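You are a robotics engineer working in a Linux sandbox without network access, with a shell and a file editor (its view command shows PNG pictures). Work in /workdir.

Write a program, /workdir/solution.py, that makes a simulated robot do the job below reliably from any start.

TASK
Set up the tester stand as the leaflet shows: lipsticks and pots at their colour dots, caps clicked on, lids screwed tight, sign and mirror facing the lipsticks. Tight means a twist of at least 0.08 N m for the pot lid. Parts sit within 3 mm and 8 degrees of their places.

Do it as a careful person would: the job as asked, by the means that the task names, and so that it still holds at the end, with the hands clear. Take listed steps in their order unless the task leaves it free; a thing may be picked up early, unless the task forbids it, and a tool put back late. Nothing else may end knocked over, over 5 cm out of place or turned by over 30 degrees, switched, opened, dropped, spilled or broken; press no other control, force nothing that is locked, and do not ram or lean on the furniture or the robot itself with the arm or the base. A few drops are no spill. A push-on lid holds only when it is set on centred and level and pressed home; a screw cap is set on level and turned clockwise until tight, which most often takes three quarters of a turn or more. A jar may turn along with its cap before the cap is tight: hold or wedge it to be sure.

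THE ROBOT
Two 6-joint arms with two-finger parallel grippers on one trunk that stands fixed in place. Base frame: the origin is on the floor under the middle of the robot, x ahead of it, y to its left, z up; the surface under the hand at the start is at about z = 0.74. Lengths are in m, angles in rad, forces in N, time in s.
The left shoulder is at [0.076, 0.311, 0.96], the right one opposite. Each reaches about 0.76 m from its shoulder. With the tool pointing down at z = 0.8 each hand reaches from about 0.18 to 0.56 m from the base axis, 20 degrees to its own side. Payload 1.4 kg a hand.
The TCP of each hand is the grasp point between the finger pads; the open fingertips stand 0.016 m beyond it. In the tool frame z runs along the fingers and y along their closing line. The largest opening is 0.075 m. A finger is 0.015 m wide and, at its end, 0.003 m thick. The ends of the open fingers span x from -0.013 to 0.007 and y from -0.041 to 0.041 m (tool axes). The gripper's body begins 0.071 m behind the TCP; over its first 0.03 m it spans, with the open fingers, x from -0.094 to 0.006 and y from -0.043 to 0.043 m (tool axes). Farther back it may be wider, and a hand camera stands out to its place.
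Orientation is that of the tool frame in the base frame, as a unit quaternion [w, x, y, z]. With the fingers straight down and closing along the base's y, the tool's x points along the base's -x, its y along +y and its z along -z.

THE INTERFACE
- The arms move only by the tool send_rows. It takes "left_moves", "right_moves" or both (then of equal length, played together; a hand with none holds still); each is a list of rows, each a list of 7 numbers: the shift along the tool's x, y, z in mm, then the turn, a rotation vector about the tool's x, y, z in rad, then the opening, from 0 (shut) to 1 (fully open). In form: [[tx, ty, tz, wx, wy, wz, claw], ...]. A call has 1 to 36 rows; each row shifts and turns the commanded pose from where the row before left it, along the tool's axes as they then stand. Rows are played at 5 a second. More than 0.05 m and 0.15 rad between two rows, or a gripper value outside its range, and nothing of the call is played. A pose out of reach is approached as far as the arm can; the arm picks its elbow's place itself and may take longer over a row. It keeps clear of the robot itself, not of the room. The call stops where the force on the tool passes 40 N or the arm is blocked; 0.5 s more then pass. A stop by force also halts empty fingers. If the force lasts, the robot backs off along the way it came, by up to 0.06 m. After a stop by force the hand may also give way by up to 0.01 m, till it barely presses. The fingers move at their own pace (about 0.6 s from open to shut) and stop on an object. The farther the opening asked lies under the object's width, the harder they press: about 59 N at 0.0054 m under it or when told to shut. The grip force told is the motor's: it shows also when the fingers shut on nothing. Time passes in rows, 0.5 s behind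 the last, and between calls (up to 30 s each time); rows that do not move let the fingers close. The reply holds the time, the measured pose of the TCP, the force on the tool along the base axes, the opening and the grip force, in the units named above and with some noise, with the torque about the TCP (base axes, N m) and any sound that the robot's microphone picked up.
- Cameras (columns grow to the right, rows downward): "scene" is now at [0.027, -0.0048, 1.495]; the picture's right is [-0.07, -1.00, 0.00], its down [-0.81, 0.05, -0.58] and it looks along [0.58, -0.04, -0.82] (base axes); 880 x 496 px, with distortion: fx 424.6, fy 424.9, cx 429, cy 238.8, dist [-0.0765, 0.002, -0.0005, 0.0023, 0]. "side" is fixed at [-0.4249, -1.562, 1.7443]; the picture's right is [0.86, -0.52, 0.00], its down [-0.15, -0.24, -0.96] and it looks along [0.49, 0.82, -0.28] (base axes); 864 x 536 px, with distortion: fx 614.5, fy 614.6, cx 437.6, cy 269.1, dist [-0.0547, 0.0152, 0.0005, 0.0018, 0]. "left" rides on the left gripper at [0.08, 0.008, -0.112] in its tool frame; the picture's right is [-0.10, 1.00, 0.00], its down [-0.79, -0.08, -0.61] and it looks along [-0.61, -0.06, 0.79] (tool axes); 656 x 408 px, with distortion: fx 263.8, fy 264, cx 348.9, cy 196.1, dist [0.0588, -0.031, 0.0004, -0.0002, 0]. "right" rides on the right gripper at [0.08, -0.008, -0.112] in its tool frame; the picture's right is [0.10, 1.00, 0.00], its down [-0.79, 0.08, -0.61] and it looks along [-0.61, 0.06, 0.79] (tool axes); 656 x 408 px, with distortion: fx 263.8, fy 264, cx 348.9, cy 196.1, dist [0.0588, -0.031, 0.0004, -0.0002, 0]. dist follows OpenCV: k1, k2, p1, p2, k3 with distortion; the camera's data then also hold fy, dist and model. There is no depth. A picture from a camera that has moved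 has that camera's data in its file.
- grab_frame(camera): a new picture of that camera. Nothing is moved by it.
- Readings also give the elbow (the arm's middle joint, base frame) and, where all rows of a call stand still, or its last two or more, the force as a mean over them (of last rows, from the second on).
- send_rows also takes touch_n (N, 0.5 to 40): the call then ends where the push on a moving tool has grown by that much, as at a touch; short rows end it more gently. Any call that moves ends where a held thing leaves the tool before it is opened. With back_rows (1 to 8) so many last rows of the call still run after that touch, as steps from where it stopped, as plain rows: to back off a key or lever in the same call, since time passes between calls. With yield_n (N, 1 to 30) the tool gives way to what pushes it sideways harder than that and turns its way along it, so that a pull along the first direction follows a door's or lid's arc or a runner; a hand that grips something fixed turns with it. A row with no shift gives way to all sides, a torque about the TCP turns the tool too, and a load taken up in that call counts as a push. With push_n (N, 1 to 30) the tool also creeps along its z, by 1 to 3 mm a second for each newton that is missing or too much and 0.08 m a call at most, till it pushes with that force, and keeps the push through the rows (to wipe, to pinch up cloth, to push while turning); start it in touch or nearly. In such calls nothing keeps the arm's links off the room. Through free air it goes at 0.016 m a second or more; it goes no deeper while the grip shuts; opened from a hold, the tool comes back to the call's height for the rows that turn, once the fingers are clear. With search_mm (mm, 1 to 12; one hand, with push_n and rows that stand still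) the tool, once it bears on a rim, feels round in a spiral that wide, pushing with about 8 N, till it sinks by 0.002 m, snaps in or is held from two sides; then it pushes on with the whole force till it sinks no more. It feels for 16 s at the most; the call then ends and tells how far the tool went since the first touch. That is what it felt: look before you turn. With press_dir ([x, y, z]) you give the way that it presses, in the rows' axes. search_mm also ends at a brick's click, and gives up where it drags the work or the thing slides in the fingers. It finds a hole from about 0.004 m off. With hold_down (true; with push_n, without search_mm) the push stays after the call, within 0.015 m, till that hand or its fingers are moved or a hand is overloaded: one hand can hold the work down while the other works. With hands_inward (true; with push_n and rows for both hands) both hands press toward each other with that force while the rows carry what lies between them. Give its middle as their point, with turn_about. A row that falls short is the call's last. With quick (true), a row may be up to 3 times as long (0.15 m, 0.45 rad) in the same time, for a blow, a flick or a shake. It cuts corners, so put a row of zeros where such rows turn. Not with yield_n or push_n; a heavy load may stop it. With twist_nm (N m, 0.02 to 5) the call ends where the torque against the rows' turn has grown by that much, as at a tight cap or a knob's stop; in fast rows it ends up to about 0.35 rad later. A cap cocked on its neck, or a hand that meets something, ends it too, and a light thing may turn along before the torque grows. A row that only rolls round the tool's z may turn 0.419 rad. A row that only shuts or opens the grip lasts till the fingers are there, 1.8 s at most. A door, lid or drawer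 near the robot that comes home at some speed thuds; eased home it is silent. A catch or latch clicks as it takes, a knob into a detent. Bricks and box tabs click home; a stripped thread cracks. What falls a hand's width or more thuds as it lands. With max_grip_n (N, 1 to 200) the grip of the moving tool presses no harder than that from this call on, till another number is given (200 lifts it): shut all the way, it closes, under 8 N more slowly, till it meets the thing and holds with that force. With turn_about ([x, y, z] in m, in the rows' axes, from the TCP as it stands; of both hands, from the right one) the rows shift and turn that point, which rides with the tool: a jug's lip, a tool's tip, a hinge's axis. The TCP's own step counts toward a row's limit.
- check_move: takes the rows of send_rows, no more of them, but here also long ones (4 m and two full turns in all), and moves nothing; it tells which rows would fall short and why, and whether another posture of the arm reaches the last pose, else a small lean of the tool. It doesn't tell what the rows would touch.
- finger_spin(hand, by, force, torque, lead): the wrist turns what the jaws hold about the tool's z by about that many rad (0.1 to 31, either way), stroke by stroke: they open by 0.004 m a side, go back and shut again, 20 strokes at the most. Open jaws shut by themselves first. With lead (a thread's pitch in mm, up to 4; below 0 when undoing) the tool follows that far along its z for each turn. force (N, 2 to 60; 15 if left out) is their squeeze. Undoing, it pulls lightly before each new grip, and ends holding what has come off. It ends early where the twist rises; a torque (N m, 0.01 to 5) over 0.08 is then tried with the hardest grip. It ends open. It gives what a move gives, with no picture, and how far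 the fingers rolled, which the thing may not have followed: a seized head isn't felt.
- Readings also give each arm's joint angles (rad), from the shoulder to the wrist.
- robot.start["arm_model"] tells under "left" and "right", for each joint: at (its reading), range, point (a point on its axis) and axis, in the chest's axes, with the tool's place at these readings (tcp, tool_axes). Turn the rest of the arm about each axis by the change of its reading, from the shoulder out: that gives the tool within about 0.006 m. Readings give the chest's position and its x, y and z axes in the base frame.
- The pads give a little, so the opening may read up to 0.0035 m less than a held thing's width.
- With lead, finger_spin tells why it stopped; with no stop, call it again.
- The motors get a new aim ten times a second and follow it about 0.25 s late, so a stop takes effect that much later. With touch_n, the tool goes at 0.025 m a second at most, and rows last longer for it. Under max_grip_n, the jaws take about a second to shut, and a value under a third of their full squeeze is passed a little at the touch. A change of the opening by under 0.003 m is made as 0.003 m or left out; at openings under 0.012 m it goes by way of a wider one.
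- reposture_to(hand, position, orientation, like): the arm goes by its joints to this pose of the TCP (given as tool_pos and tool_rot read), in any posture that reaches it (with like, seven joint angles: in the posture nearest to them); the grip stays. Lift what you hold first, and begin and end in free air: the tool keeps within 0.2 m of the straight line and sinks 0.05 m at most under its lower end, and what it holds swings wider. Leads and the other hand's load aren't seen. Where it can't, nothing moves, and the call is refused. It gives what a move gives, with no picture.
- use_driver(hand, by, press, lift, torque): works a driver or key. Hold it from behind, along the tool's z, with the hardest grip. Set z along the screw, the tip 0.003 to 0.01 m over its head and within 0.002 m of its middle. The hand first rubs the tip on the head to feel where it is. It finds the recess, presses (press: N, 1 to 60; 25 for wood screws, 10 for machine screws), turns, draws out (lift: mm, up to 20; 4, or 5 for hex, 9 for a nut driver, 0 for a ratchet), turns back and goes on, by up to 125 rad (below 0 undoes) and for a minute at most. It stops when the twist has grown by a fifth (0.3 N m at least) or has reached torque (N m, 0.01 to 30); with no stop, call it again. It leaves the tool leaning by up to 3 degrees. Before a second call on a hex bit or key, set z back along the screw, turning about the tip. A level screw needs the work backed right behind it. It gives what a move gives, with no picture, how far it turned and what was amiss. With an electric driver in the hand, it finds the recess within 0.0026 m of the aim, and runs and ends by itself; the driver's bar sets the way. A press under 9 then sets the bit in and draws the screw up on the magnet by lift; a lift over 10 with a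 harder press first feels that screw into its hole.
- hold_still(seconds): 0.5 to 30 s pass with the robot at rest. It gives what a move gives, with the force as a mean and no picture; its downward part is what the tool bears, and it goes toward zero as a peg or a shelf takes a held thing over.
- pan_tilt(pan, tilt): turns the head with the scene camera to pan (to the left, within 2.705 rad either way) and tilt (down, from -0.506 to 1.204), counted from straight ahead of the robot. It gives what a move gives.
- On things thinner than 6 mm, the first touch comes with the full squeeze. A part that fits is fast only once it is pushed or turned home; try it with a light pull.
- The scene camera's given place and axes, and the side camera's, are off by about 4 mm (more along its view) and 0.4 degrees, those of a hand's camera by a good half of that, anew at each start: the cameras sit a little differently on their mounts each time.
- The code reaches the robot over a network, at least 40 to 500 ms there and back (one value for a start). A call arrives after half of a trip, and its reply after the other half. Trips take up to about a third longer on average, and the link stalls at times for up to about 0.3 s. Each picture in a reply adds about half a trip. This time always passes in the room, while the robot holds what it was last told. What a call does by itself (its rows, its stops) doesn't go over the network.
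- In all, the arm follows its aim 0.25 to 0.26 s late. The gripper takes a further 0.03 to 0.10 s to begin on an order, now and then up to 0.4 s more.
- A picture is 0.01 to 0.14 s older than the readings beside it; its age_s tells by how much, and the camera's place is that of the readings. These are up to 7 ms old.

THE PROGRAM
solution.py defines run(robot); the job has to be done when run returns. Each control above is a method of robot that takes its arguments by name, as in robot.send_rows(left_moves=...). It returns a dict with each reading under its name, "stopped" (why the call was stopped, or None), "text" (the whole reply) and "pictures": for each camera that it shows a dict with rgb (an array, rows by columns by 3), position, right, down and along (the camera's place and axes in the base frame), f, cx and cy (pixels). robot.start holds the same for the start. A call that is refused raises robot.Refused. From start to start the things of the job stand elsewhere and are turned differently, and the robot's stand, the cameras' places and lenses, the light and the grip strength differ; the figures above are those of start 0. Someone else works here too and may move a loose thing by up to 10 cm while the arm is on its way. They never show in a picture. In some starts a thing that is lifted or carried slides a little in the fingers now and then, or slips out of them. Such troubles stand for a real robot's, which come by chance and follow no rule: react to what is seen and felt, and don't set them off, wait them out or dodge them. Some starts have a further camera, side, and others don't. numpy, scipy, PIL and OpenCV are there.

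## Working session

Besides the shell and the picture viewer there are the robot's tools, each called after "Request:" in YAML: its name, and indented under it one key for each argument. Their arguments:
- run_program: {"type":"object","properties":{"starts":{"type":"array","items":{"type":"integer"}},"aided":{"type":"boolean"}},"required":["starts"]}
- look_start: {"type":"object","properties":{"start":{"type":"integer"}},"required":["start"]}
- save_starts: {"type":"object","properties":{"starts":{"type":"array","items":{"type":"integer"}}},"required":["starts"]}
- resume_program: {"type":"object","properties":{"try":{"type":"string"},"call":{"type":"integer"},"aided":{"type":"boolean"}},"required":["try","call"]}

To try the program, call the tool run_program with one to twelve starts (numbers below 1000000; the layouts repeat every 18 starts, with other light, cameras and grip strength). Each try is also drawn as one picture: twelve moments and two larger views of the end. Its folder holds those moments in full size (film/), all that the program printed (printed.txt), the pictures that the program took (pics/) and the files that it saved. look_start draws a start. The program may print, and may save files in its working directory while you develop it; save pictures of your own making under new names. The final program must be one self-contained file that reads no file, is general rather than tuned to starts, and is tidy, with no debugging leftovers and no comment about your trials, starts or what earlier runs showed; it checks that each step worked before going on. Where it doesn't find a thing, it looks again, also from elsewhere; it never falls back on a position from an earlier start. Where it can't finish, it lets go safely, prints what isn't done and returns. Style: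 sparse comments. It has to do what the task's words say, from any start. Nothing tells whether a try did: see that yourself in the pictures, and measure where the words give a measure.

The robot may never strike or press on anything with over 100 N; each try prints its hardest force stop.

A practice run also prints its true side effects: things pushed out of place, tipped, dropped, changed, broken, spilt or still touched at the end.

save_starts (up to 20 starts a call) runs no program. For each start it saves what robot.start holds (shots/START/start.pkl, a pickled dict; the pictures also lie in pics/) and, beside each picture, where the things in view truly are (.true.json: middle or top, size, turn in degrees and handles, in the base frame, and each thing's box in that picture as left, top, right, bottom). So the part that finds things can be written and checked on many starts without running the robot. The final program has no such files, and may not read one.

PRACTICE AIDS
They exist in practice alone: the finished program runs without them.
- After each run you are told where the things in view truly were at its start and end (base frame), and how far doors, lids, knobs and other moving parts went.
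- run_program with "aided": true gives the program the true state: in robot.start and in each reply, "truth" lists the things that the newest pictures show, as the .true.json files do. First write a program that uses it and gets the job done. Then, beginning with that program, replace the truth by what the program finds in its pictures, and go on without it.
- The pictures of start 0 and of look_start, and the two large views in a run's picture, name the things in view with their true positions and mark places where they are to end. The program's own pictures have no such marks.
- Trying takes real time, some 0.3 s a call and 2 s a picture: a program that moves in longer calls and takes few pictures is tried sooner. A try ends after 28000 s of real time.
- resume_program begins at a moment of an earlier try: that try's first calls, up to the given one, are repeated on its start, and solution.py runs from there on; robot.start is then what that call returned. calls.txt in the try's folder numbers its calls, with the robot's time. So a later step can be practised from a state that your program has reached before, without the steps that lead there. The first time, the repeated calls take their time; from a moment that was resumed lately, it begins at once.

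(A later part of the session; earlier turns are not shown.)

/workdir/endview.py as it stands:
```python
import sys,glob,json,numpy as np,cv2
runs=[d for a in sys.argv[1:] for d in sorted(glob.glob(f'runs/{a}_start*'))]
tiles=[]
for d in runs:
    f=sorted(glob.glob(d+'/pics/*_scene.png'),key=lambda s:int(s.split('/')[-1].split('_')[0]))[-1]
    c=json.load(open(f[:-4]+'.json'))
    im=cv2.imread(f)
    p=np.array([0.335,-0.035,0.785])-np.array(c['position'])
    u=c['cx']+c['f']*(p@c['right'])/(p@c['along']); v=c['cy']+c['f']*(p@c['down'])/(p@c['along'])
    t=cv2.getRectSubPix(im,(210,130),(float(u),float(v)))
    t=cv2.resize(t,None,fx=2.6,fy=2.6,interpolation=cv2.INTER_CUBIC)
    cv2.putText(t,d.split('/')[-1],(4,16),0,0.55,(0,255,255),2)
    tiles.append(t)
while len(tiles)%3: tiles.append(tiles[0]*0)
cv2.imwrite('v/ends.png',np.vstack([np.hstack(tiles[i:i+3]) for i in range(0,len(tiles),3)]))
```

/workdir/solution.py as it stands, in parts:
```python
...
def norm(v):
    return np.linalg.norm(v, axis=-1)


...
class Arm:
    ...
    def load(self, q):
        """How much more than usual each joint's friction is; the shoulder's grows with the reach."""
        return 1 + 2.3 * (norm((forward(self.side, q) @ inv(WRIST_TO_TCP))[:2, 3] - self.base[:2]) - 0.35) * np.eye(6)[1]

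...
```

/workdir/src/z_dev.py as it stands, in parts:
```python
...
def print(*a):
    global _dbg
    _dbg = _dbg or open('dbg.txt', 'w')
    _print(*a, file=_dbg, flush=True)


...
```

View /workdir/v/ends.png

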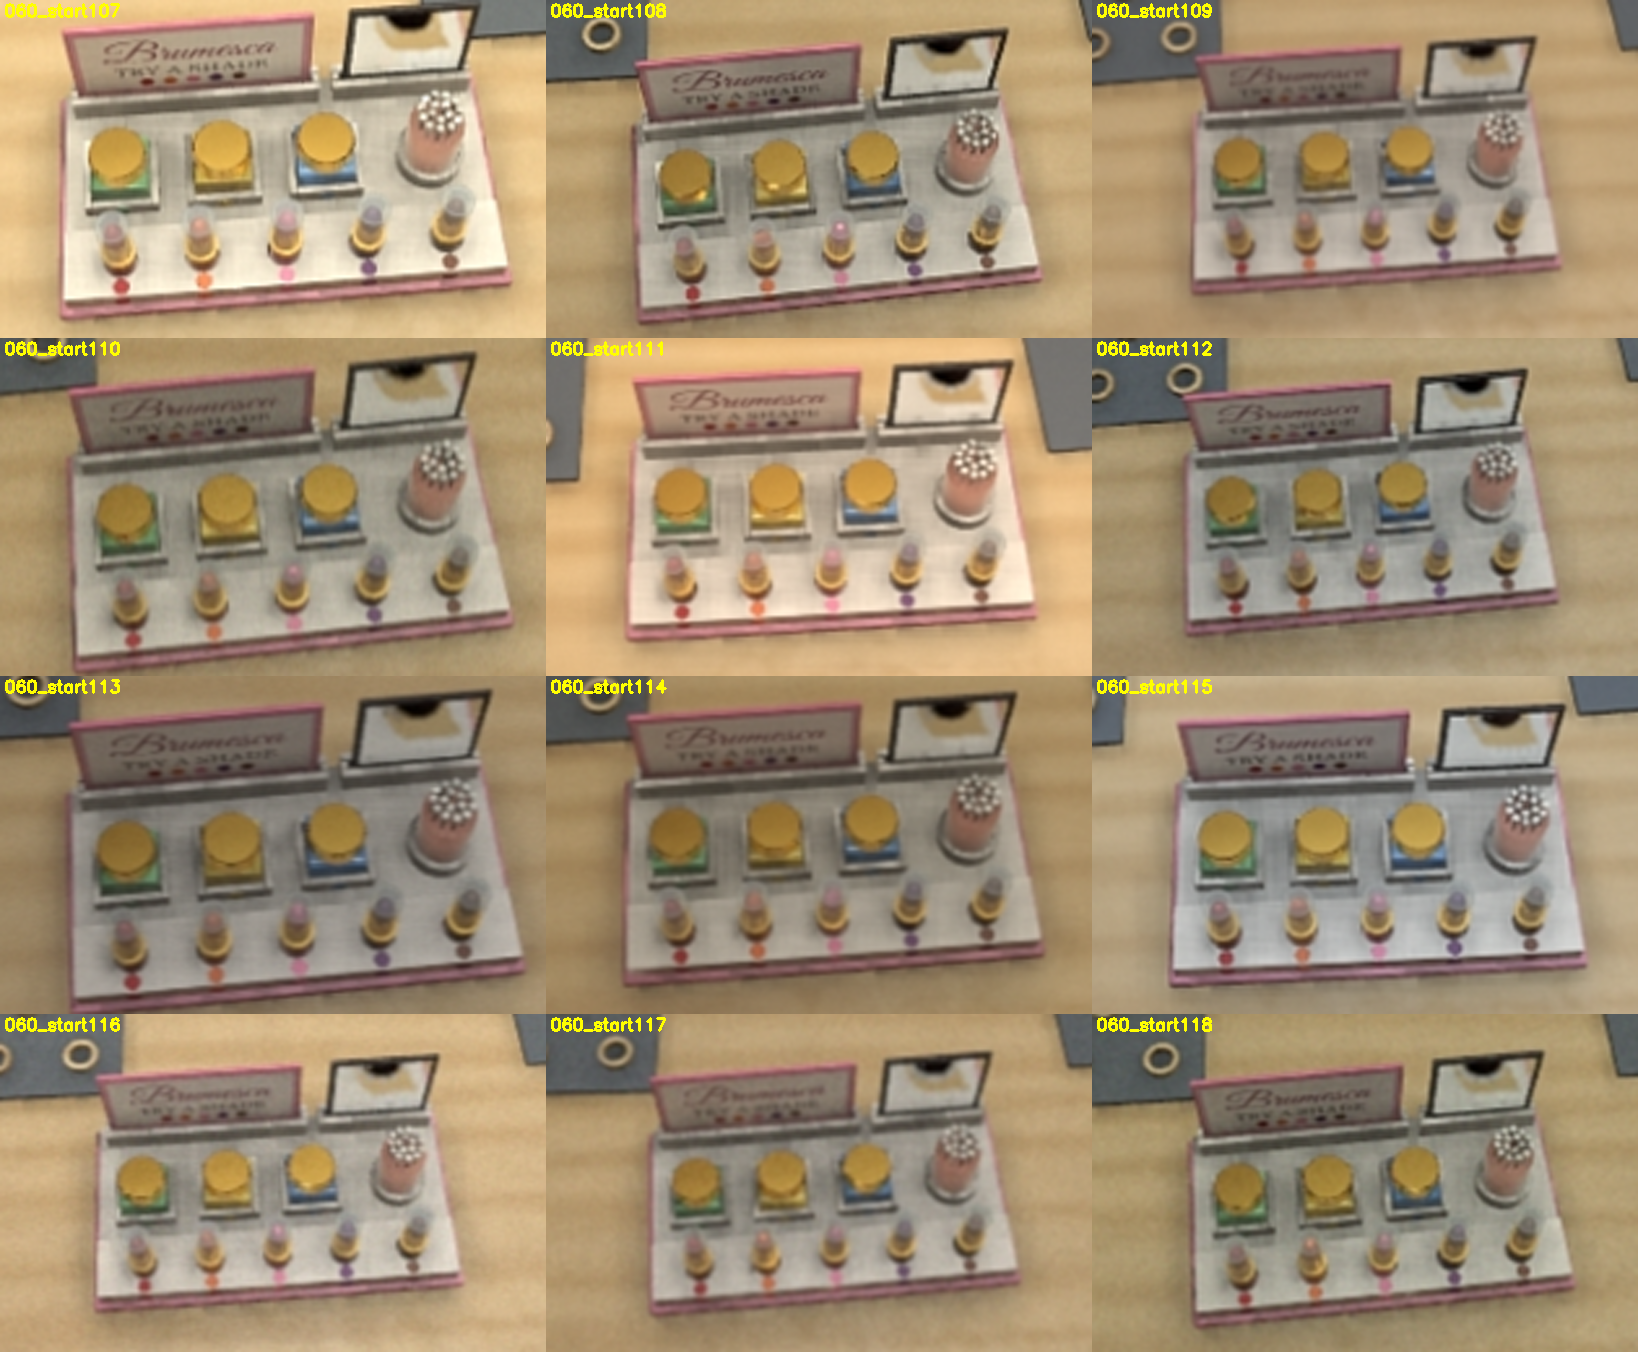

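Request:
run_program:
  starts: [119,120,121,122,123,124]

```text
start 119: the program ran to its end; ended at 1948 s after 1027 calls; force stops 0; side effects: none; picture: runs/061_start119/film.png
truly, at the start (base frame, m): tester stand middle [0.49, 0.01, 0.76], turned -90.0 degrees; tester lipstick middle [0.48, 0.265, 0.78], turned -90.0 degrees; tester lipstick middle [0.341, 0.36, 0.749], turned -86.0 degrees; tester lipstick middle [0.442, 0.222, 0.78], turned 56.0 degrees; tester lipstick middle [0.48, 0.315, 0.78], turned -90.0 degrees; tester lipstick middle [0.243, 0.267, 0.774], turned -79.0 degrees; cream pot middle [0.429, -0.36, 0.764], turned 154.0 degrees; cream pot middle [0.444, -0.185, 0.764], turned -140.0 degrees; cream pot middle [0.425, -0.27, 0.764], turned -90.0 degrees; swab cup middle [0.69, -0.353, 0.757], turned -88.0 degrees; tester sign middle [0.605, 0.29, 0.796], turned -90.0 degrees; tester mirror middle [0.605, -0.315, 0.796], turned -90.0 degrees; lipstick cap middle [0.54, 0.37, 0.767], turned 0.0 degrees; lipstick cap middle [0.54, 0.32, 0.767], turned 0.0 degrees; lipstick cap middle [0.54, 0.265, 0.767], turned 0.0 degrees; lipstick cap middle [0.573, 0.222, 0.756], turned -140.0 degrees
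truly, at the end (base frame, m): tester stand middle [0.325, 0.002, 0.76], turned -89.0 degrees; tester lipstick middle [0.275, 0.1, 0.784], turned -159.0 degrees; tester lipstick middle [0.276, 0.051, 0.784], turned -7.0 degrees; tester lipstick middle [0.278, 0.001, 0.784], turned -12.0 degrees; tester lipstick middle [0.278, -0.049, 0.784], turned -179.0 degrees; tester lipstick middle [0.279, -0.098, 0.784], turned -68.0 degrees; cream pot middle [0.331, 0.1, 0.778], turned 89.0 degrees; cream pot middle [0.332, 0.036, 0.778], turned -91.0 degrees; cream pot middle [0.334, -0.028, 0.778], turned -91.0 degrees; swab cup middle [0.336, -0.095, 0.794], turned -58.0 degrees; tester sign middle [0.386, 0.052, 0.81], turned -89.0 degrees; tester mirror middle [0.389, -0.082, 0.81], turned -89.0 degrees; lipstick cap middle [0.278, 0.001, 0.803], turned -66.0 degrees; lipstick cap middle [0.275, 0.1, 0.803], turned -169.0 degrees; lipstick cap middle [0.276, 0.051, 0.803], turned 12.0 degrees; lipstick cap middle [0.278, -0.049, 0.803], turned 52.0 degrees
The tester stand is set up.

start 120: the program ran to its end; ended at 1605 s after 875 calls; force stops 0; side effects: none; picture: runs/061_start120/film.png
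truly, at the start (base frame, m): tester stand middle [0.505, -0.132, 0.76], turned -169.0 degrees; tester lipstick middle [0.53, 0.165, 0.78], turned -90.0 degrees; tester lipstick middle [0.301, 0.229, 0.774], turned 64.0 degrees; tester lipstick middle [0.471, 0.082, 0.78], turned -121.0 degrees; tester lipstick middle [0.53, 0.215, 0.78], turned -90.0 degrees; tester lipstick middle [0.462, 0.166, 0.78], turned -163.0 degrees; cream pot middle [0.475, -0.44, 0.764], turned -90.0 degrees; cream pot middle [0.48, -0.289, 0.764], turned 144.0 degrees; cream pot middle [0.471, -0.387, 0.764], turned -84.0 degrees; swab cup middle [0.657, -0.306, 0.78], turned -140.0 degrees; tester sign middle [0.655, 0.19, 0.796], turned -90.0 degrees; tester mirror middle [0.655, -0.415, 0.796], turned -90.0 degrees; lipstick cap middle [0.577, 0.269, 0.756], turned -163.0 degrees; lipstick cap middle [0.59, 0.22, 0.767], turned 0.0 degrees; lipstick cap middle [0.59, 0.165, 0.767], turned 0.0 degrees; lipstick cap middle [0.612, 0.128, 0.756], turned -78.0 degrees
truly, at the end (base frame, m): tester stand middle [0.338, -0.038, 0.76], turned -89.0 degrees; tester lipstick middle [0.289, 0.061, 0.784], turned -139.0 degrees; tester lipstick middle [0.29, 0.011, 0.784], turned 35.0 degrees; tester lipstick middle [0.291, -0.039, 0.784], turned -171.0 degrees; tester lipstick middle [0.291, -0.089, 0.784], turned -158.0 degrees; tester lipstick middle [0.291, -0.14, 0.784], turned 42.0 degrees; cream pot middle [0.344, 0.059, 0.778], turned -1.0 degrees; cream pot middle [0.346, -0.004, 0.778], turned -92.0 degrees; cream pot middle [0.346, -0.068, 0.778], turned -2.0 degrees; swab cup middle [0.348, -0.136, 0.794], turned -93.0 degrees; tester sign middle [0.399, 0.011, 0.81],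 turned -89.0 degrees; tester mirror middle [0.401, -0.125, 0.81], turned -89.0 degrees; lipstick cap middle [0.291, -0.14, 0.803], turned 99.0 degrees; lipstick cap middle [0.29, 0.011, 0.803], turned -68.0 degrees; lipstick cap middle [0.291, -0.039, 0.803], turned -69.0 degrees; lipstick cap middle [0.291, -0.089, 0.803], turned -96.0 degrees
The tester stand is set up.

start 121: the program ran to its end; ended at 2006 s after 1104 calls; force stops 0; side effects: none; picture: runs/061_start121/film.png
truly, at the start (base frame, m): tester stand middle [0.534, -0.123, 0.76], turned -167.0 degrees; tester lipstick middle [0.53, 0.165, 0.78], turned -90.0 degrees; tester lipstick middle [0.395, 0.244, 0.749], turned 92.0 degrees; tester lipstick middle [0.462, 0.06, 0.774], turned -115.0 degrees; tester lipstick middle [0.53, 0.215, 0.78], turned -90.0 degrees; tester lipstick middle [0.392, 0.195, 0.749], turned -89.0 degrees; cream pot middle [0.495, -0.463, 0.764], turned -12.0 degrees; cream pot middle [0.476, -0.312, 0.764], turned 40.0 degrees; cream pot middle [0.502, -0.375, 0.764], turned -92.0 degrees; swab cup middle [0.633, -0.466, 0.78], turned -100.0 degrees; tester sign middle [0.655, 0.19, 0.796], turned -90.0 degrees; tester mirror middle [0.668, -0.413, 0.796], turned -90.0 degrees; lipstick cap middle [0.597, 0.277, 0.756], turned 98.0 degrees; lipstick cap middle [0.613, 0.209, 0.756], turned -177.0 degrees; lipstick cap middle [0.581, 0.171, 0.756], turned 174.0 degrees; lipstick cap middle [0.59, 0.11, 0.767], turned 0.0 degrees
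truly, at the end (base frame, m): tester stand middle [0.339, -0.038, 0.76], turned -90.0 degrees; tester lipstick middle [0.291, 0.063, 0.784], turned -141.0 degrees; tester lipstick middle [0.291, 0.013, 0.784], turned 103.0 degrees; tester lipstick middle [0.291, -0.038, 0.784], turned -164.0 degrees; tester lipstick middle [0.292, -0.088, 0.784], turned -159.0 degrees; tester lipstick middle [0.291, -0.138, 0.784], turned 31.0 degrees; cream pot middle [0.347, 0.06, 0.778], turned -92.0 degrees; cream pot middle [0.347, -0.004, 0.778], turned 88.0 degrees; cream pot middle [0.347, -0.068, 0.778], turned -92.0 degrees; swab cup middle [0.348, -0.135, 0.794], turned -30.0 degrees; tester sign middle [0.401, 0.011, 0.81], turned -90.0 degrees; tester mirror middle [0.402, -0.124, 0.81], turned -90.0 degrees; lipstick cap middle [0.292, -0.088, 0.803], turned -93.0 degrees; lipstick cap middle [0.291, -0.038, 0.803], turned -62.0 degrees; lipstick cap middle [0.291, 0.013, 0.803], turned -60.0 degrees; lipstick cap middle [0.291, 0.063, 0.803], turned 112.0 degrees
The tester stand is set up.

start 122: the program ran to its end; ended at 2031 s after 1155 calls; force stops 0; side effects: none; picture: runs/061_start122/film.png
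truly, at the start (base frame, m): tester stand middle [0.48, -0.145, 0.76], turned -178.0 degrees; tester lipstick middle [0.507, 0.1, 0.78], turned 91.0 degrees; tester lipstick middle [0.443, 0.261, 0.778], turned -179.0 degrees; tester lipstick middle [0.468, 0.063, 0.78], turned -90.0 degrees; tester lipstick middle [0.529, 0.163, 0.78], turned -90.0 degrees; tester lipstick middle [0.46, 0.16, 0.78], turned 68.0 degrees; cream pot middle [0.482, -0.485, 0.764], turned 37.0 degrees; cream pot middle [0.475, -0.35, 0.764], turned -90.0 degrees; cream pot middle [0.475, -0.42, 0.764], turned -90.0 degrees; swab cup middle [0.721, -0.38, 0.757], turned -90.0 degrees; tester sign middle [0.654, 0.137, 0.796], turned -90.0 degrees; tester mirror middle [0.655, -0.465, 0.796], turned -90.0 degrees; lipstick cap middle [0.613, 0.228, 0.756], turned -113.0 degrees; lipstick cap middle [0.6, 0.195, 0.756], turned 163.0 degrees; lipstick cap middle [0.606, 0.147, 0.756], turned 143.0 degrees; lipstick cap middle [0.611, -0.01, 0.75], turned 97.0 degrees
truly, at the end (base frame, m): tester stand middle [0.339, -0.038, 0.76], turned -89.0 degrees; tester lipstick middle [0.288, 0.062, 0.784], turned 41.0 degrees; tester lipstick middle [0.289, 0.012, 0.784], turned 178.0 degrees; tester lipstick middle [0.291, -0.039, 0.784], turned -139.0 degrees; tester lipstick middle [0.292, -0.089, 0.784], turned -140.0 degrees; tester lipstick middle [0.293, -0.14, 0.784], turned -80.0 degrees; cream pot middle [0.344, 0.06, 0.778], turned -1.0 degrees; cream pot middle [0.347, -0.004, 0.778], turned 1.0 degrees; cream pot middle [0.347, -0.068, 0.778], turned -91.0 degrees; swab cup middle [0.349, -0.135, 0.794], turned -23.0 degrees; tester sign middle [0.399, 0.012, 0.81], turned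 -89.0 degrees; tester mirror middle [0.403, -0.123, 0.81], turned -89.0 degrees; lipstick cap middle [0.292, -0.089, 0.803], turned 120.0 degrees; lipstick cap middle [0.289, 0.012, 0.803], turned 110.0 degrees; lipstick cap middle [0.293, -0.14, 0.803], turned 11.0 degrees; lipstick cap middle [0.291, -0.039, 0.803], turned 89.0 degrees
The tester stand is set up.

start 123: the program ran to its end; ended at 1625 s after 911 calls; force stops 0; side effects: none; picture: runs/061_start123/film.png
truly, at the start (base frame, m): tester stand middle [0.512, 0.004, 0.76], turned -95.0 degrees; tester lipstick middle [0.53, 0.265, 0.78], turned -90.0 degrees; tester lipstick middle [0.28, 0.275, 0.774], turned 93.0 degrees; tester lipstick middle [0.491, 0.246, 0.78], turned -8.0 degrees; tester lipstick middle [0.53, 0.315, 0.78], turned -90.0 degrees; tester lipstick middle [0.363, 0.27, 0.774], turned -178.0 degrees; cream pot middle [0.466, -0.347, 0.764], turned -90.0 degrees; cream pot middle [0.465, -0.207, 0.764], turned -90.0 degrees; cream pot middle [0.482, -0.273, 0.764], turned 134.0 degrees; swab cup middle [0.603, -0.347, 0.78], turned 163.0 degrees; tester sign middle [0.655, 0.29, 0.796], turned -90.0 degrees; tester mirror middle [0.646, -0.321, 0.796], turned -90.0 degrees; lipstick cap middle [0.585, 0.39, 0.756], turned -139.0 degrees; lipstick cap middle [0.568, 0.299, 0.756], turned 12.0 degrees; lipstick cap middle [0.604, 0.271, 0.756], turned 168.0 degrees; lipstick cap middle [0.59, 0.21, 0.767], turned 0.0 degrees
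truly, at the end (base frame, m): tester stand middle [0.333, -0.04, 0.76], turned -90.0 degrees; tester lipstick middle [0.286, 0.06, 0.784], turned -180.0 degrees; tester lipstick middle [0.285, 0.01, 0.784], turned 62.0 degrees; tester lipstick middle [0.285, -0.04, 0.784], turned 2.0 degrees; tester lipstick middle [0.285, -0.09, 0.784], turned -160.0 degrees; tester lipstick middle [0.284, -0.141, 0.784], turned 13.0 degrees; cream pot middle [0.341, 0.057, 0.778], turned -92.0 degrees; cream pot middle [0.341, -0.006, 0.778], turned -93.0 degrees; cream pot middle [0.34, -0.071, 0.778], turned 87.0 degrees; swab cup middle [0.34, -0.139, 0.794], turned -147.0 degrees; tester sign middle [0.395, 0.008, 0.81], turned -90.0 degrees; tester mirror middle [0.394, -0.128, 0.81], turned -91.0 degrees; lipstick cap middle [0.284, -0.141, 0.803], turned 4.0 degrees; lipstick cap middle [0.285, -0.04, 0.803], turned -130.0 degrees; lipstick cap middle [0.285, -0.09, 0.803], turned -85.0 degrees; lipstick cap middle [0.286, 0.06, 0.803], turned -69.0 degrees
The tester stand is set up.

start 124: the program ran to its end; ended at 2037 s after 1009 calls; force stops 0; side effects: none; picture: runs/061_start124/film.png
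truly, at the start (base frame, m): tester stand middle [0.471, -0.097, 0.76], turned 154.0 degrees; tester lipstick middle [0.529, 0.156, 0.78], turned -90.0 degrees; tester lipstick middle [0.287, 0.231, 0.774], turned -92.0 degrees; tester lipstick middle [0.463, 0.136, 0.78], turned 124.0 degrees; tester lipstick middle [0.552, 0.193, 0.78], turned -10.0 degrees; tester lipstick middle [0.469, 0.18, 0.78], turned -90.0 degrees; cream pot middle [0.475, -0.44, 0.764], turned -90.0 degrees; cream pot middle [0.475, -0.3, 0.764], turned -90.0 degrees; cream pot middle [0.462, -0.378, 0.764], turned -120.0 degrees; swab cup middle [0.721, -0.268, 0.774], turned -88.0 degrees; tester sign middle [0.654, 0.181, 0.796], turned -90.0 degrees; tester mirror middle [0.655, -0.415, 0.796], turned -90.0 degrees; lipstick cap middle [0.603, 0.279, 0.756], turned 5.0 degrees; lipstick cap middle [0.589, 0.211, 0.767], turned 0.0 degrees; lipstick cap middle [0.589, 0.156, 0.767], turned 0.0 degrees; lipstick cap middle [0.579, 0.109, 0.756], turned -164.0 degrees
truly, at the end (base frame, m): tester stand middle [0.328, -0.04, 0.76], turned -91.0 degrees; tester lipstick middle [0.281, 0.06, 0.784], turned -56.0 degrees; tester lipstick middle [0.281, 0.01, 0.784], turned -100.0 degrees; tester lipstick middle [0.28, -0.04, 0.784], turned 74.0 degrees; tester lipstick middle [0.279, -0.089, 0.784], turned -80.0 degrees; tester lipstick middle [0.278, -0.14, 0.784], turned -162.0 degrees; cream pot middle [0.337, 0.058, 0.778], turned -3.0 degrees; cream pot middle [0.336, -0.006, 0.778], turned -3.0 degrees; cream pot middle [0.335, -0.07, 0.778], turned -3.0 degrees; swab cup middle [0.335, -0.138, 0.794], turned -118.0 degrees; tester sign middle [0.39, 0.008, 0.81], turned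 -91.0 degrees; tester mirror middle [0.389, -0.128, 0.81], turned -91.0 degrees; lipstick cap middle [0.278, -0.14, 0.803], turned -153.0 degrees; lipstick cap middle [0.281, 0.06, 0.803], turned -68.0 degrees; lipstick cap middle [0.281, 0.01, 0.803], turned -69.0 degrees; lipstick cap middle [0.279, -0.089, 0.803], turned -70.0 degrees
Setback: the lid has slipped from the fingers
Setback: the lid has slipped from the fingers
The tester stand is set up.
```

```bash
cd /workdir && cmp solution.py old/final_v2.py && python endview.py 061 && ls runs/060_start114 runs/060_start114/film && cat fm.py
```

```text
runs/060_start114:
calls.txt
film
film.png
pics
printed.txt
solution.py

runs/060_start114/film:
00_0s.png
01_55s.png
02_145s.png
03_243s.png
04_387s.png
05_617s.png
06_947s.png
07_1166s.png
08_1438s.png
09_1745s.png
10_2154s.png
11_2469s.png
import sys,glob,cv2,numpy as np
# fm.py RUN cols scale call... : montage of a final run's pictures
d=glob.glob('runs/'+sys.argv[1])[0]; cols=int(sys.argv[2]); s=float(sys.argv[3]); tiles=[]
for a in sys.argv[4:]:
    f=glob.glob(f'{d}/pics/{int(a):03d}_*.png')[0]
    im=cv2.resize(cv2.imread(f),(int(656*s),int(408*s)),interpolation=cv2.INTER_AREA)
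    cv2.putText(im,f.split('/')[-1][:-4],(4,16),0,0.55,(0,255,255),2); tiles.append(im)
while len(tiles)%cols: tiles.append(tiles[0]*0)
cv2.imwrite('v/a.png',np.vstack([np.hstack(tiles[i:i+cols]) for i in range(0,len(tiles),cols)]))
```

View /workdir/v/ends.png

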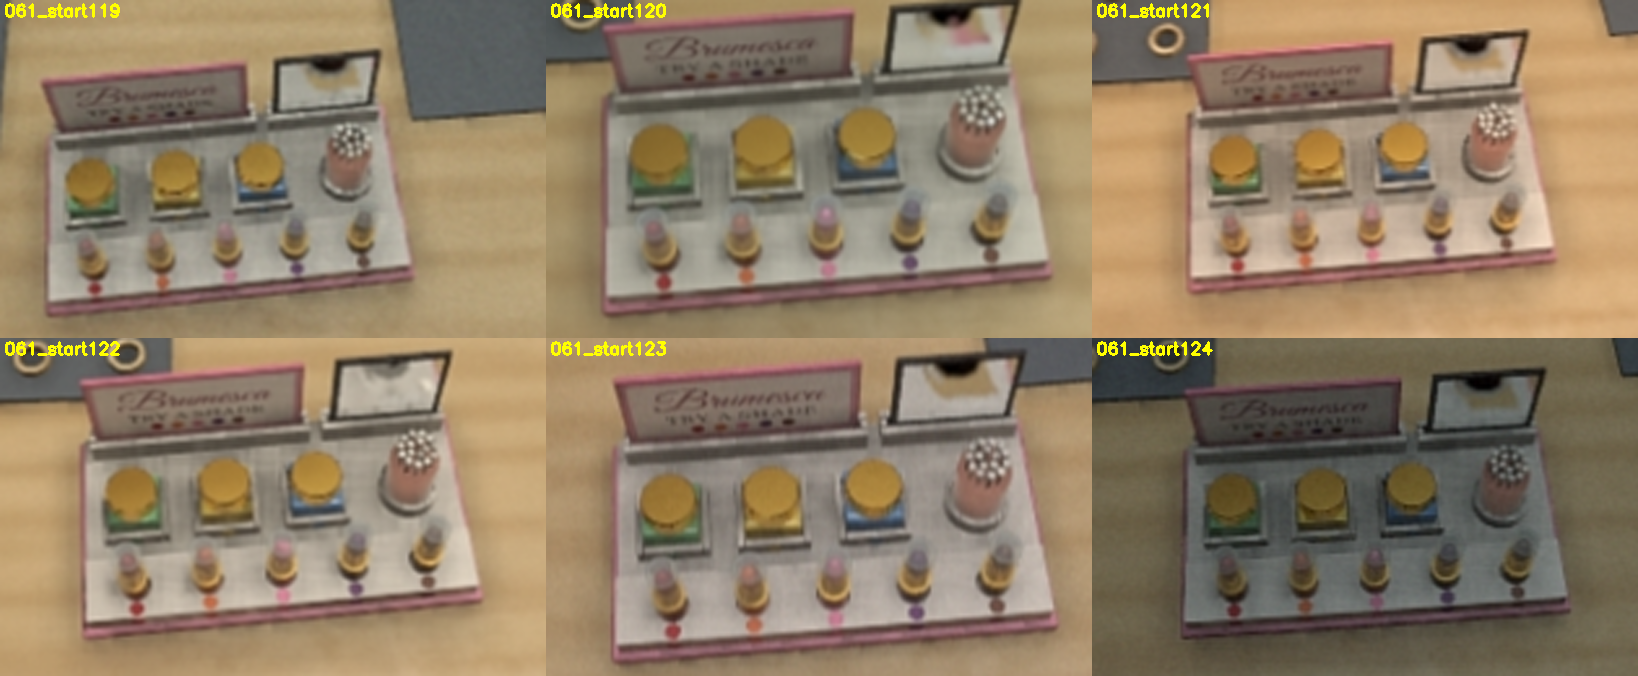

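View /workdir/runs/060_start114/film.png

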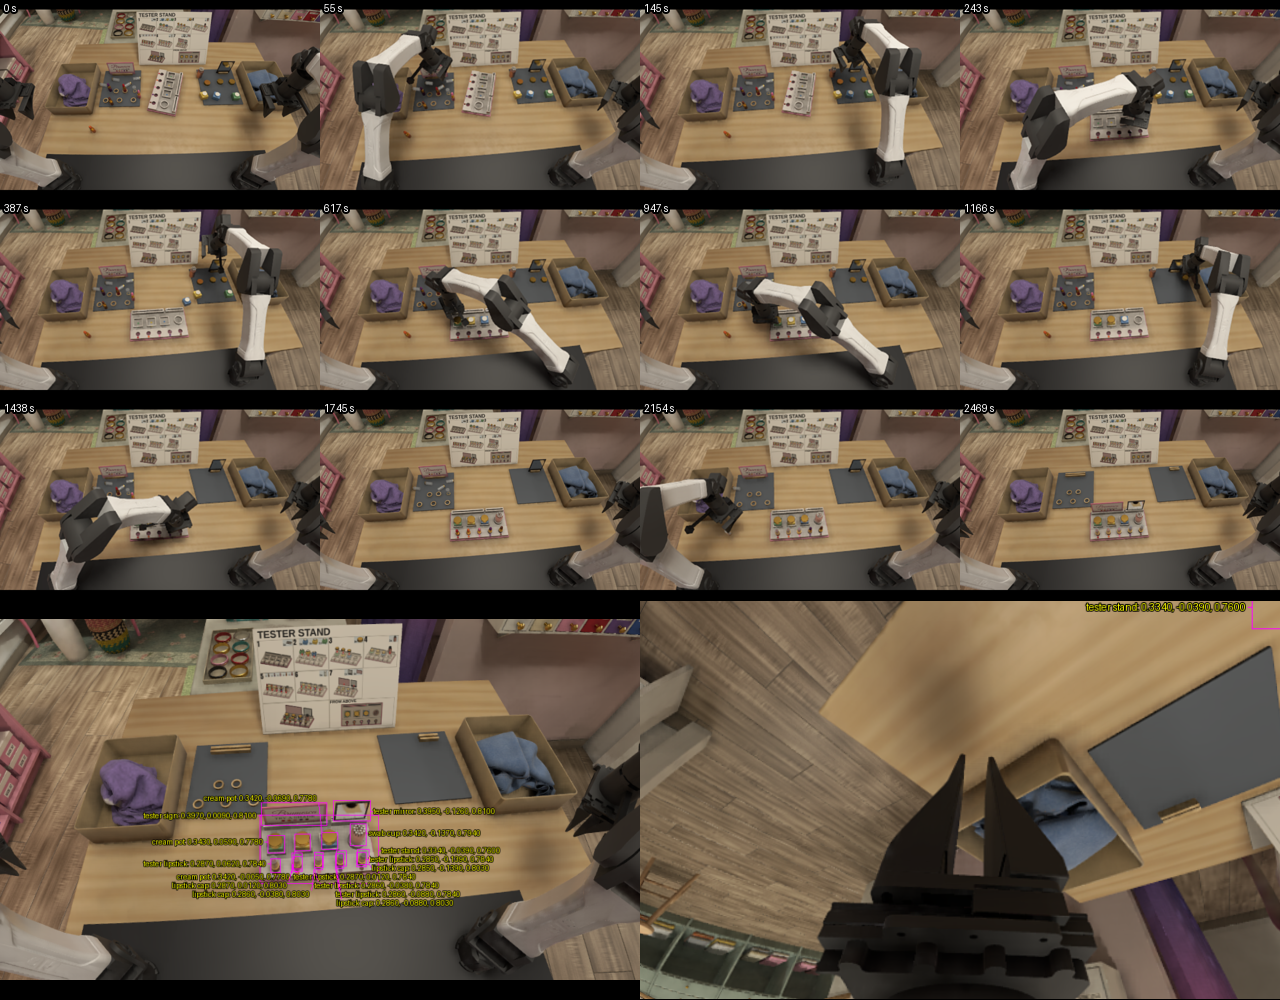

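```bash
cd /workdir && for d in runs/060_start* runs/061_start*; do echo "== $d: $(grep -ci 'thud' $d/calls.txt) thuds, $(grep -ci 'click' $d/calls.txt) clicks, $(grep -ci 'crack' $d/calls.txt) cracks"; done; sed -n 1,5p runs/060_start114/calls.txt | cut -c1-250; cat runs/060_start114/printed.txt
```

```text
== runs/060_start107: 0 thuds, 0 clicks, 0 cracks
== runs/060_start108: 0 thuds, 0 clicks, 0 cracks
== runs/060_start109: 0 thuds, 0 clicks, 0 cracks
== runs/060_start110: 0 thuds, 0 clicks, 0 cracks
== runs/060_start111: 0 thuds, 0 clicks, 0 cracks
== runs/060_start112: 0 thuds, 0 clicks, 0 cracks
== runs/060_start113: 0 thuds, 0 clicks, 0 cracks
== runs/060_start114: 0 thuds, 0 clicks, 0 cracks
== runs/060_start115: 0 thuds, 0 clicks, 0 cracks
== runs/060_start116: 0 thuds, 0 clicks, 0 cracks
== runs/060_start117: 0 thuds, 0 clicks, 0 cracks
== runs/060_start118: 0 thuds, 0 clicks, 0 cracks
== runs/061_start119: 0 thuds, 0 clicks, 0 cracks
== runs/061_start120: 0 thuds, 0 clicks, 0 cracks
== runs/061_start121: 0 thuds, 0 clicks, 0 cracks
== runs/061_start122: 0 thuds, 0 clicks, 0 cracks
== runs/061_start123: 0 thuds, 0 clicks, 0 cracks
== runs/061_start124: 0 thuds, 0 clicks, 0 cracks
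1 1.1 s reposture_to
2 4.4 s send_rows
3 5.4 s reposture_to
4 8.5 s send_rows
5 9.9 s pan_tilt
Setback: the blue pot has slipped from the fingers
Setback: the blue pot has slipped from the fingers
Setback: the lid does not find its thread
Setback: the lid has slipped from the fingers
Setback: the lid has slipped from the fingers
The tester stand is set up.
```

```bash
cd /workdir && cat > measure.py <<'EOF'
import numpy as np
# stand x y yaw | 5 lipsticks | 3 pots x y yaw | cup | sign x y yaw | mirror x y yaw   (mm, degrees; true end state)
D={
107:"339 -47 -90|292 54 292 4 292 -47 291 -97 291 -146|347 51 -2 347 -13 -2 347 -77 -92|348 -144|401 2 -90|401 -134 -90",
108:"329 -47 -88|279 52 280 2 282 -48 283 -98 285 -149|334 51 89 336 -13 90 338 -77 0|340 -145|390 3 -88|394 -131 -89",
109:"336 -36 -91|289 65 289 15 288 -35 289 -86 287 -136|345 62 -3 345 -3 178 344 -66 87|343 -134|399 11 -91|397 -124 -91",
110:"325 -43 -88|274 55 275 5 276 -45 278 -95 279 -145|330 55 180 332 -9 -91 334 -73 -90|336 -142|385 8 -88|389 -128 -88",
111:"340 -42 -91|294 59 293 9 292 -42 291 -91 290 -142|350 55 -93 348 -9 -93 348 -72 -93|347 -141|403 5 -91|400 -131 -92",
112:"333 -25 -90|284 75 285 25 286 -25 285 -75 286 -126|340 73 -92 341 9 88 341 -54 -91|342 -122|395 25 -90|395 -110 -90",
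113:"326 -49 -89|276 50 277 -1 279 -50 279 -100 279 -151|332 49 -1 333 -15 179 334 -79 89|336 -148|387 1 -89|389 -135 -89",
114:"334 -39 -90|287 62 287 12 286 -38 286 -88 285 -139|343 59 -93 342 -5 87 342 -69 -93|342 -137|397 9 -90|395 -126 -90",
115:"325 -46 -92|281 56 279 6 278 -44 275 -94 275 -144|336 52 -4 334 -12 -4 333 -76 -94|331 -145|389 1 -91|385 -135 -92",
116:"329 -34 -90|281 66 282 17 282 -34 281 -83 280 -134|338 64 -92 337 0 87 337 -64 -93|337 -133|391 15 -90|391 -121 -91",
117:"335 -43 -89|287 56 287 7 288 -43 288 -93 288 -144|342 55 -91 343 -9 89 344 -73 179|345 -140|397 7 -89|398 -128 -90",
118:"338 -48 -89|288 52 290 2 290 -49 292 -99 293 -149|344 51 -90 345 -14 -90 347 -77 0|349 -146|399 3 -89|402 -133 -89",
119:"325 2 -89|275 100 276 51 278 1 278 -49 279 -98|331 100 89 332 36 -91 334 -28 -91|336 -95|386 52 -89|389 -82 -89",
120:"338 -38 -89|289 61 290 11 291 -39 291 -89 291 -140|344 59 -1 346 -4 -92 346 -68 -2|348 -136|399 11 -89|401 -125 -89",
121:"339 -38 -90|291 63 291 13 291 -38 292 -88 291 -138|347 60 -92 347 -4 88 347 -68 -92|348 -135|401 11 -90|402 -124 -90",
122:"339 -38 -89|288 62 289 12 291 -39 292 -89 293 -140|344 60 -1 347 -4 1 347 -68 -91|349 -135|399 12 -89|403 -123 -89",
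123:"333 -40 -90|286 60 285 10 285 -40 285 -90 284 -141|341 57 -92 341 -6 -93 340 -71 87|340 -139|395 8 -90|394 -128 -91",
124:"328 -40 -91|281 60 281 10 280 -40 279 -89 278 -140|337 58 -3 336 -6 -3 335 -70 -3|335 -138|390 8 -91|389 -128 -91"}
N=np.array([[-48,100],[-48,50],[-48,0],[-48,-50],[-48,-100],[8,98],[8,34],[8,-30],[8,-98],[62,49],[62,-86]],float)
for k,s in D.items():
    st,li,po,cu,si,mi=[np.array(x.split(),float) for x in s.split('|')]
    po=po.reshape(3,3); P=np.vstack([li.reshape(5,2),po[:,:2],cu,si[:2],mi[:2]])-st[:2]
    a=np.radians(st[2]+90); L=P@np.array([[np.cos(a),-np.sin(a)],[np.sin(a),np.cos(a)]])
    t=np.r_[(po[:,2]-st[2]+45)%90-45,si[2]-st[2],mi[2]-st[2]]
    print(k,'max off %.1f mm'%np.linalg.norm(L-N,axis=1).max(),' max turn %.0f deg'%np.abs(t).max())
EOF
python measure.py; grep -n "SEATS\|PLACES\|SLOT" solution.py | head; for r in 060_start112 060_start114 060_start117 061_start124; do ls runs/$r/pics/*.png | sed 's/.*\///' | sort -n | tail -32 | tr '\n' ' '; echo; echo; done
```

```text
107 max off 1.4 mm  max turn 2 deg
108 max off 1.6 mm  max turn 3 deg
109 max off 2.0 mm  max turn 2 deg
110 max off 1.6 mm  max turn 3 deg
111 max off 2.0 mm  max turn 2 deg
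112 max off 1.4 mm  max turn 2 deg
113 max off 1.4 mm  max turn 2 deg
114 max off 1.4 mm  max turn 3 deg
115 max off 1.6 mm  max turn 2 deg
116 max off 1.4 mm  max turn 3 deg
117 max off 1.7 mm  max turn 2 deg
118 max off 1.3 mm  max turn 1 deg
119 max off 1.5 mm  max turn 2 deg
120 max off 2.2 mm  max turn 3 deg
121 max off 1.4 mm  max turn 2 deg
122 max off 1.5 mm  max turn 2 deg
123 max off 2.2 mm  max turn 3 deg
124 max off 1.1 mm  max turn 2 deg
517:RAILS, SLOT_Y, RAIL_TOP = ((-128.1, 32.2), (41, 131)), 63.4, 40
1184:HOLE_FLOOR, SLOT_FLOOR = 10, 20
1185:POT_SEATS = [Seat(kind, x, POCKET_Y, DECK, POCKET_TOP) for kind, x in zip(POTS, POCKETS)]
1186:LIPSTICK_SEATS = [Seat(kind, x, HOLE_Y, HOLE_FLOOR, STEP_TOP) for kind, x in zip(LIPSTICKS, HOLES)]
1187:STEPS = [POT_SEATS,
1188:         [Seat(LIDS, x, POCKET_Y, DECK + 28.6, DECK + 35.6, seat) for x, seat in zip(POCKETS, POT_SEATS)],
1190:         LIPSTICK_SEATS,
1191:         [Seat(CAPS, x, HOLE_Y, HOLE_FLOOR + 30, HOLE_FLOOR + 68, seat) for x, seat in zip(HOLES, LIPSTICK_SEATS)],
1192:         [Seat(THE_MIRROR, 86, SLOT_Y, SLOT_FLOOR, RAIL_TOP)],
1193:         [Seat(THE_SIGN, -48, SLOT_Y, SLOT_FLOOR, RAIL_TOP)]]
1208_left.png 1210_left.png 1219_left.png 1222_left.png 1224_left.png 1226_left.png 1228_left.png 1230_left.png 1239_left.png 1242_left.png 1244_left.png 1247_left.png 1249_left.png 1251_left.png 1255_left.png 1257_left.png 1273_right.png 1276_right.png 1278_right.png 1283_right.png 1287_right.png 1288_right.png 1290_right.png 1306_scene.png 1308_left.png 1311_left.png 1313_left.png 1318_left.png 1322_left.png 1323_left.png 1325_left.png 1341_scene.png 

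1074_left.png 1076_left.png 1085_left.png 1088_left.png 1090_left.png 1092_left.png 1095_left.png 1097_left.png 1112_right.png 1115_right.png 1117_right.png 1119_right.png 1121_right.png 1126_right.png 1130_right.png 1131_right.png 1133_right.png 1149_scene.png 1151_left.png 1154_left.png 1156_left.png 1161_left.png 1165_left.png 1166_left.png 1168_left.png 1182_left.png 1183_left.png 1185_left.png 1199_left.png 1200_left.png 1202_left.png 1218_scene.png 

1426_left.png 1428_left.png 1430_left.png 1434_left.png 1436_left.png 1442_left.png 1444_left.png 1459_right.png 1462_right.png 1464_right.png 1469_right.png 1473_right.png 1474_right.png 1476_right.png 1487_right.png 1488_right.png 1490_right.png 1500_right.png 1501_right.png 1503_right.png 1513_right.png 1514_right.png 1516_right.png 1532_scene.png 1534_left.png 1537_left.png 1539_left.png 1544_left.png 1548_left.png 1549_left.png 1551_left.png 1567_scene.png 

941_left.png 944_left.png 946_left.png 948_left.png 957_left.png 960_left.png 962_left.png 964_left.png 967_left.png 969_left.png 976_left.png 978_left.png 993_right.png 996_right.png 998_right.png 1000_right.png 1002_right.png 1007_right.png 1011_right.png 1012_right.png 1014_right.png 1030_scene.png 1032_left.png 1035_left.png 1037_left.png 1039_left.png 1041_left.png 1046_left.png 1050_left.png 1051_left.png 1053_left.png 1069_scene.png 
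```

```bash
cd /workdir && sed -n 510,520p solution.py && cat > lidview.py <<'EOF'
import glob,json,numpy as np,cv2
S={'060_start112':(0.341,0.009),'060_start114':(0.342,-0.005),'060_start117':(0.343,-0.009),'061_start124':(0.336,-0.006)}
rows=[]
for r,(x,y) in S.items():
    fs=sorted(glob.glob(f'runs/{r}/pics/*.png'),key=lambda s:int(s.split('/')[-1].split('_')[0]))
    row=[]
    for yy in (y+0.064,y,y-0.064):
        best=None
        for f in fs[-110:]:
            if 'scene' in f: continue
            c=json.load(open(f[:-4]+'.json')); p=np.array([x,yy,0.792])-np.array(c['position']); d=p@c['along']
            if d<0.05: continue
            u=c['cx']+c['f']*(p@c['right'])/d; v=c['cy']+c['f']*(p@c['down'])/d
            if not(70<u<590 and 60<v<300) or (230<u<470 and v>170): continue
            el=-p[2]/np.linalg.norm(p); s=np.linalg.norm(p)+0.25*el
            if best is None or s<best[0]: best=(s,f,u,v,d)
        _,f,u,v,d=best; w=int(264*0.11/d)
        t=cv2.resize(cv2.getRectSubPix(cv2.imread(f),(w,int(w*.75)),(float(u),float(v))),(440,330),interpolation=cv2.INTER_CUBIC)
        cv2.putText(t,r[4:]+' '+f.split('/')[-1][:-4],(4,16),0,0.55,(0,255,255),2); row.append(t)
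    rows.append(np.hstack(row))
cv2.imwrite('v/lids.png',np.vstack(rows))
EOF
python lidview.py
```

```text
    return best[1:]


# ---------------------------------------------------------------- the stand, in mm of its own frame

HOLES, HOLE_Y, STEP_TOP = (-100, -50, 0, 50, 100), -46, 26.4
POCKETS, RING, POCKET_Y, DECK, POCKET_TOP = (-98, -34, 30), 98, 10, 20, 34
RAILS, SLOT_Y, RAIL_TOP = ((-128.1, 32.2), (41, 131)), 63.4, 40


def stand_model():
```

View /workdir/v/lids.png

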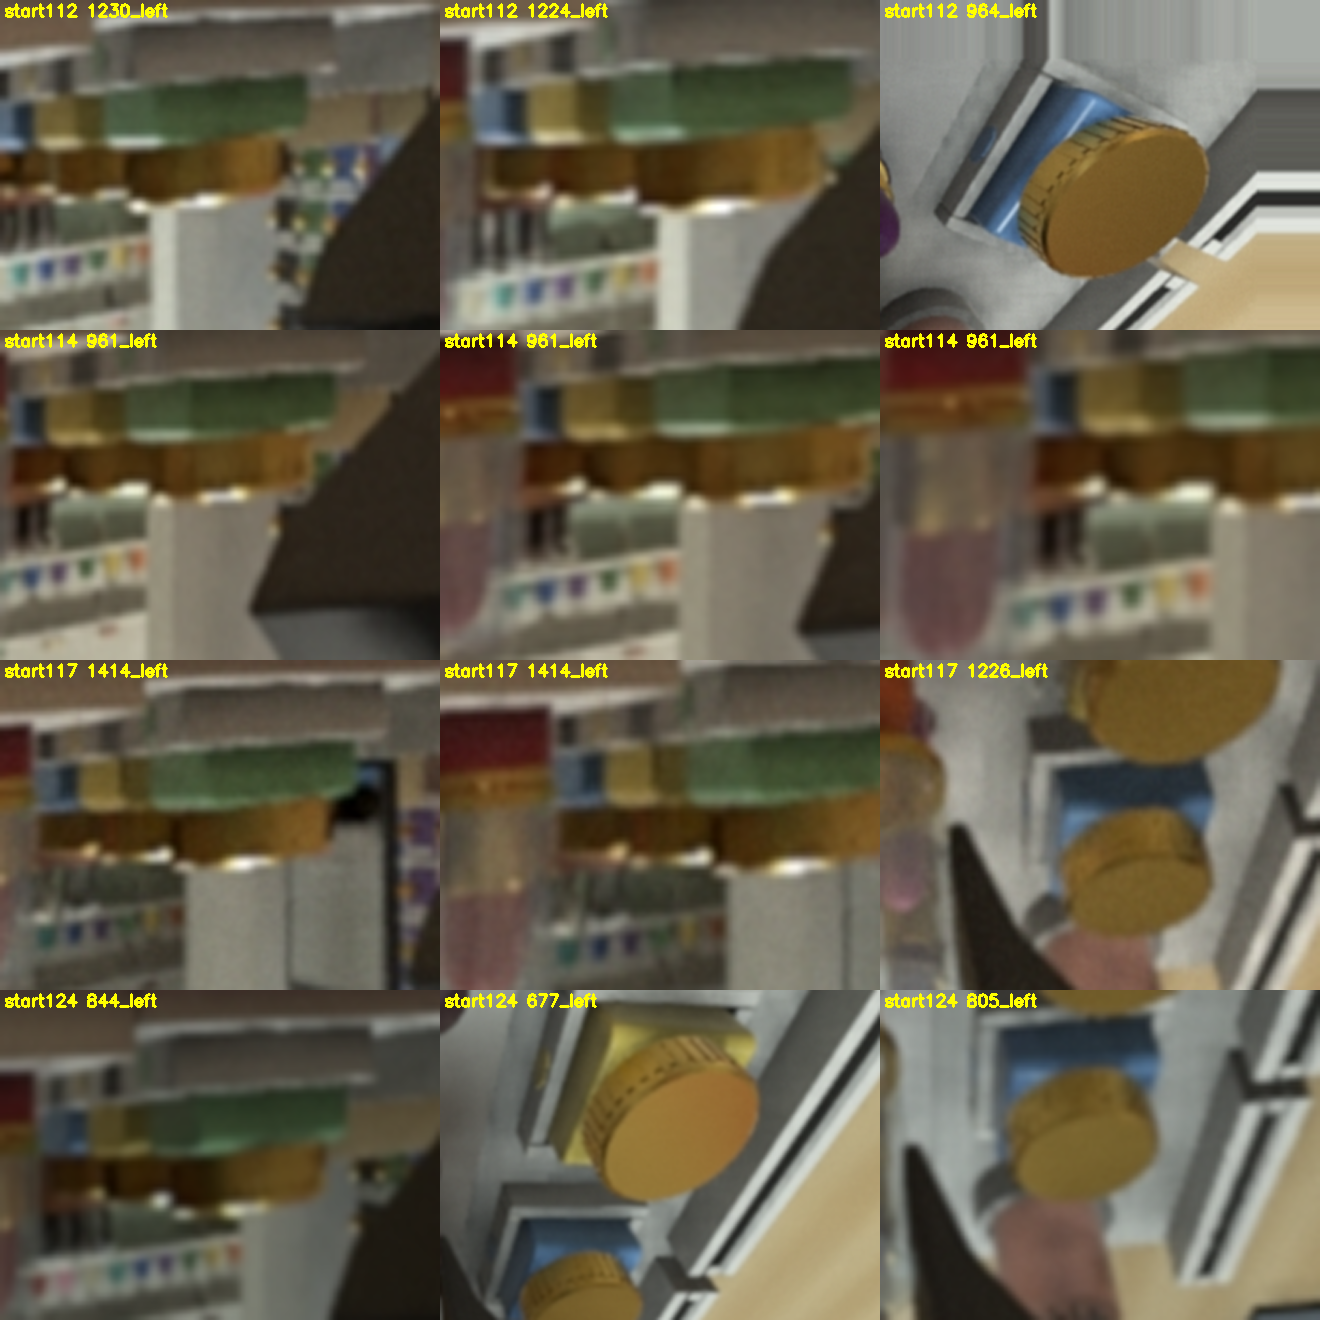

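```bash
cd /workdir && sed -n 520,548p solution.py; echo ----; grep -n "#" solution.py | grep -v "# -----" ; echo ----; grep -n -i "trial\|start [0-9]\|earlier run\|debug\|todo\|truth" solution.py; cmp solution.py runs/061_start124/solution.py && cmp solution.py runs/060_start107/solution.py && echo "same file as run"; grep -n "^import\|^from" solution.py; grep -l "slipped" runs/06[01]_start*/printed.txt
```

```text
def stand_model():
    edges = [box_edge(-135, 135, -68.1, -24.2, STEP_TOP, -1, 30, 8),
             round_edge((RING, POCKET_Y, POCKET_TOP), 17.4, 1, 24),
             round_edge((RING, POCKET_Y, POCKET_TOP), 21.4, -1, 24)]
    boxes = [((-135, -68.1, 0), (135, -24.2, STEP_TOP)), ((-140, -75, 0), (140, 75, 6)),
             ((-135, -24, 0), (135, 55, DECK))]
    for x in HOLES:
        edges += [round_edge((x, HOLE_Y, STEP_TOP), 10, 1, 20), round_edge((x, -61.9, STEP_TOP), 4.7, 1, 10)]
    for x in POCKETS:
        edges.append(round_edge((x, POCKET_Y, DECK + 0.3), 4.6, 1, 10))
        for half, bright in ((18.8, 1), (23.1, -1)):
            edges.append(box_edge(x - half, x + half, POCKET_Y - half, POCKET_Y + half, POCKET_TOP, bright, 7, 7))
        for u, v in ((-21, 0), (21, 0), (0, -21), (0, 21)):
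            a, b = (2.1, 23.1) if u else (23.1, 2.1)
            boxes.append(((x + u - a, POCKET_Y + v - b, 0), (x + u + a, POCKET_Y + v + b, POCKET_TOP)))
    for x0, x1 in RAILS:
        count = int((x1 - x0) / 8)
        edges += [box_edge(x0, x1, 55.5, 72.9, RAIL_TOP, -1, count, 4),
                  box_edge(x0 + 4.1, x1 - 4.1, 60.9, 65.8, RAIL_TOP, 1, count, 2)]
        boxes.append(((x0, 55.5, 0), (x1, 72.9, RAIL_TOP)))
    return np.vstack(edges), np.array(boxes) * MM


STAND_EDGES, STAND_BOXES = stand_model()
STAND_OUTLINE = np.array([((-140, -75, 0), (140, 75, 7)), ((-135, -68, 0), (135, 55, STEP_TOP)),
                          ((-121, -13, 0), (120, 33, POCKET_TOP)), ((-128, 55, 0), (131, 73, RAIL_TOP))]) * MM


def fit_fingers(view):
----
108:# joint offsets, joint gains, shift of the tool, lean of the shoulder, shift and turn of the camera
333:# along the finger: z, x of its slanted back, its thickness
1127:# the wrist's motors, which do not roll with the tool
1163:# what is fixed on the mats, in their own frames: the plates' holders and the lipsticks' hoops
1401:        # which face of a lid is the open one does not show
1423:# azimuth from the arm's own direction, tilt, roll (degrees), distance, place along the stand
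1426:# place ahead of the mat's middle and outward from it, azimuth
1429:# further places, ahead of the robot and toward the arm's side
----
same file as run
7:import contextlib
8:import copy
9:import functools
10:import itertools
12:import cv2
13:import numpy as np
14:from scipy.optimize import least_squares
15:from scipy.spatial import ConvexHull
16:from scipy.spatial.transform import Rotation
runs/060_start107/printed.txt
runs/060_start108/printed.txt
runs/060_start114/printed.txt
runs/060_start115/printed.txt
runs/061_start124/printed.txt
```

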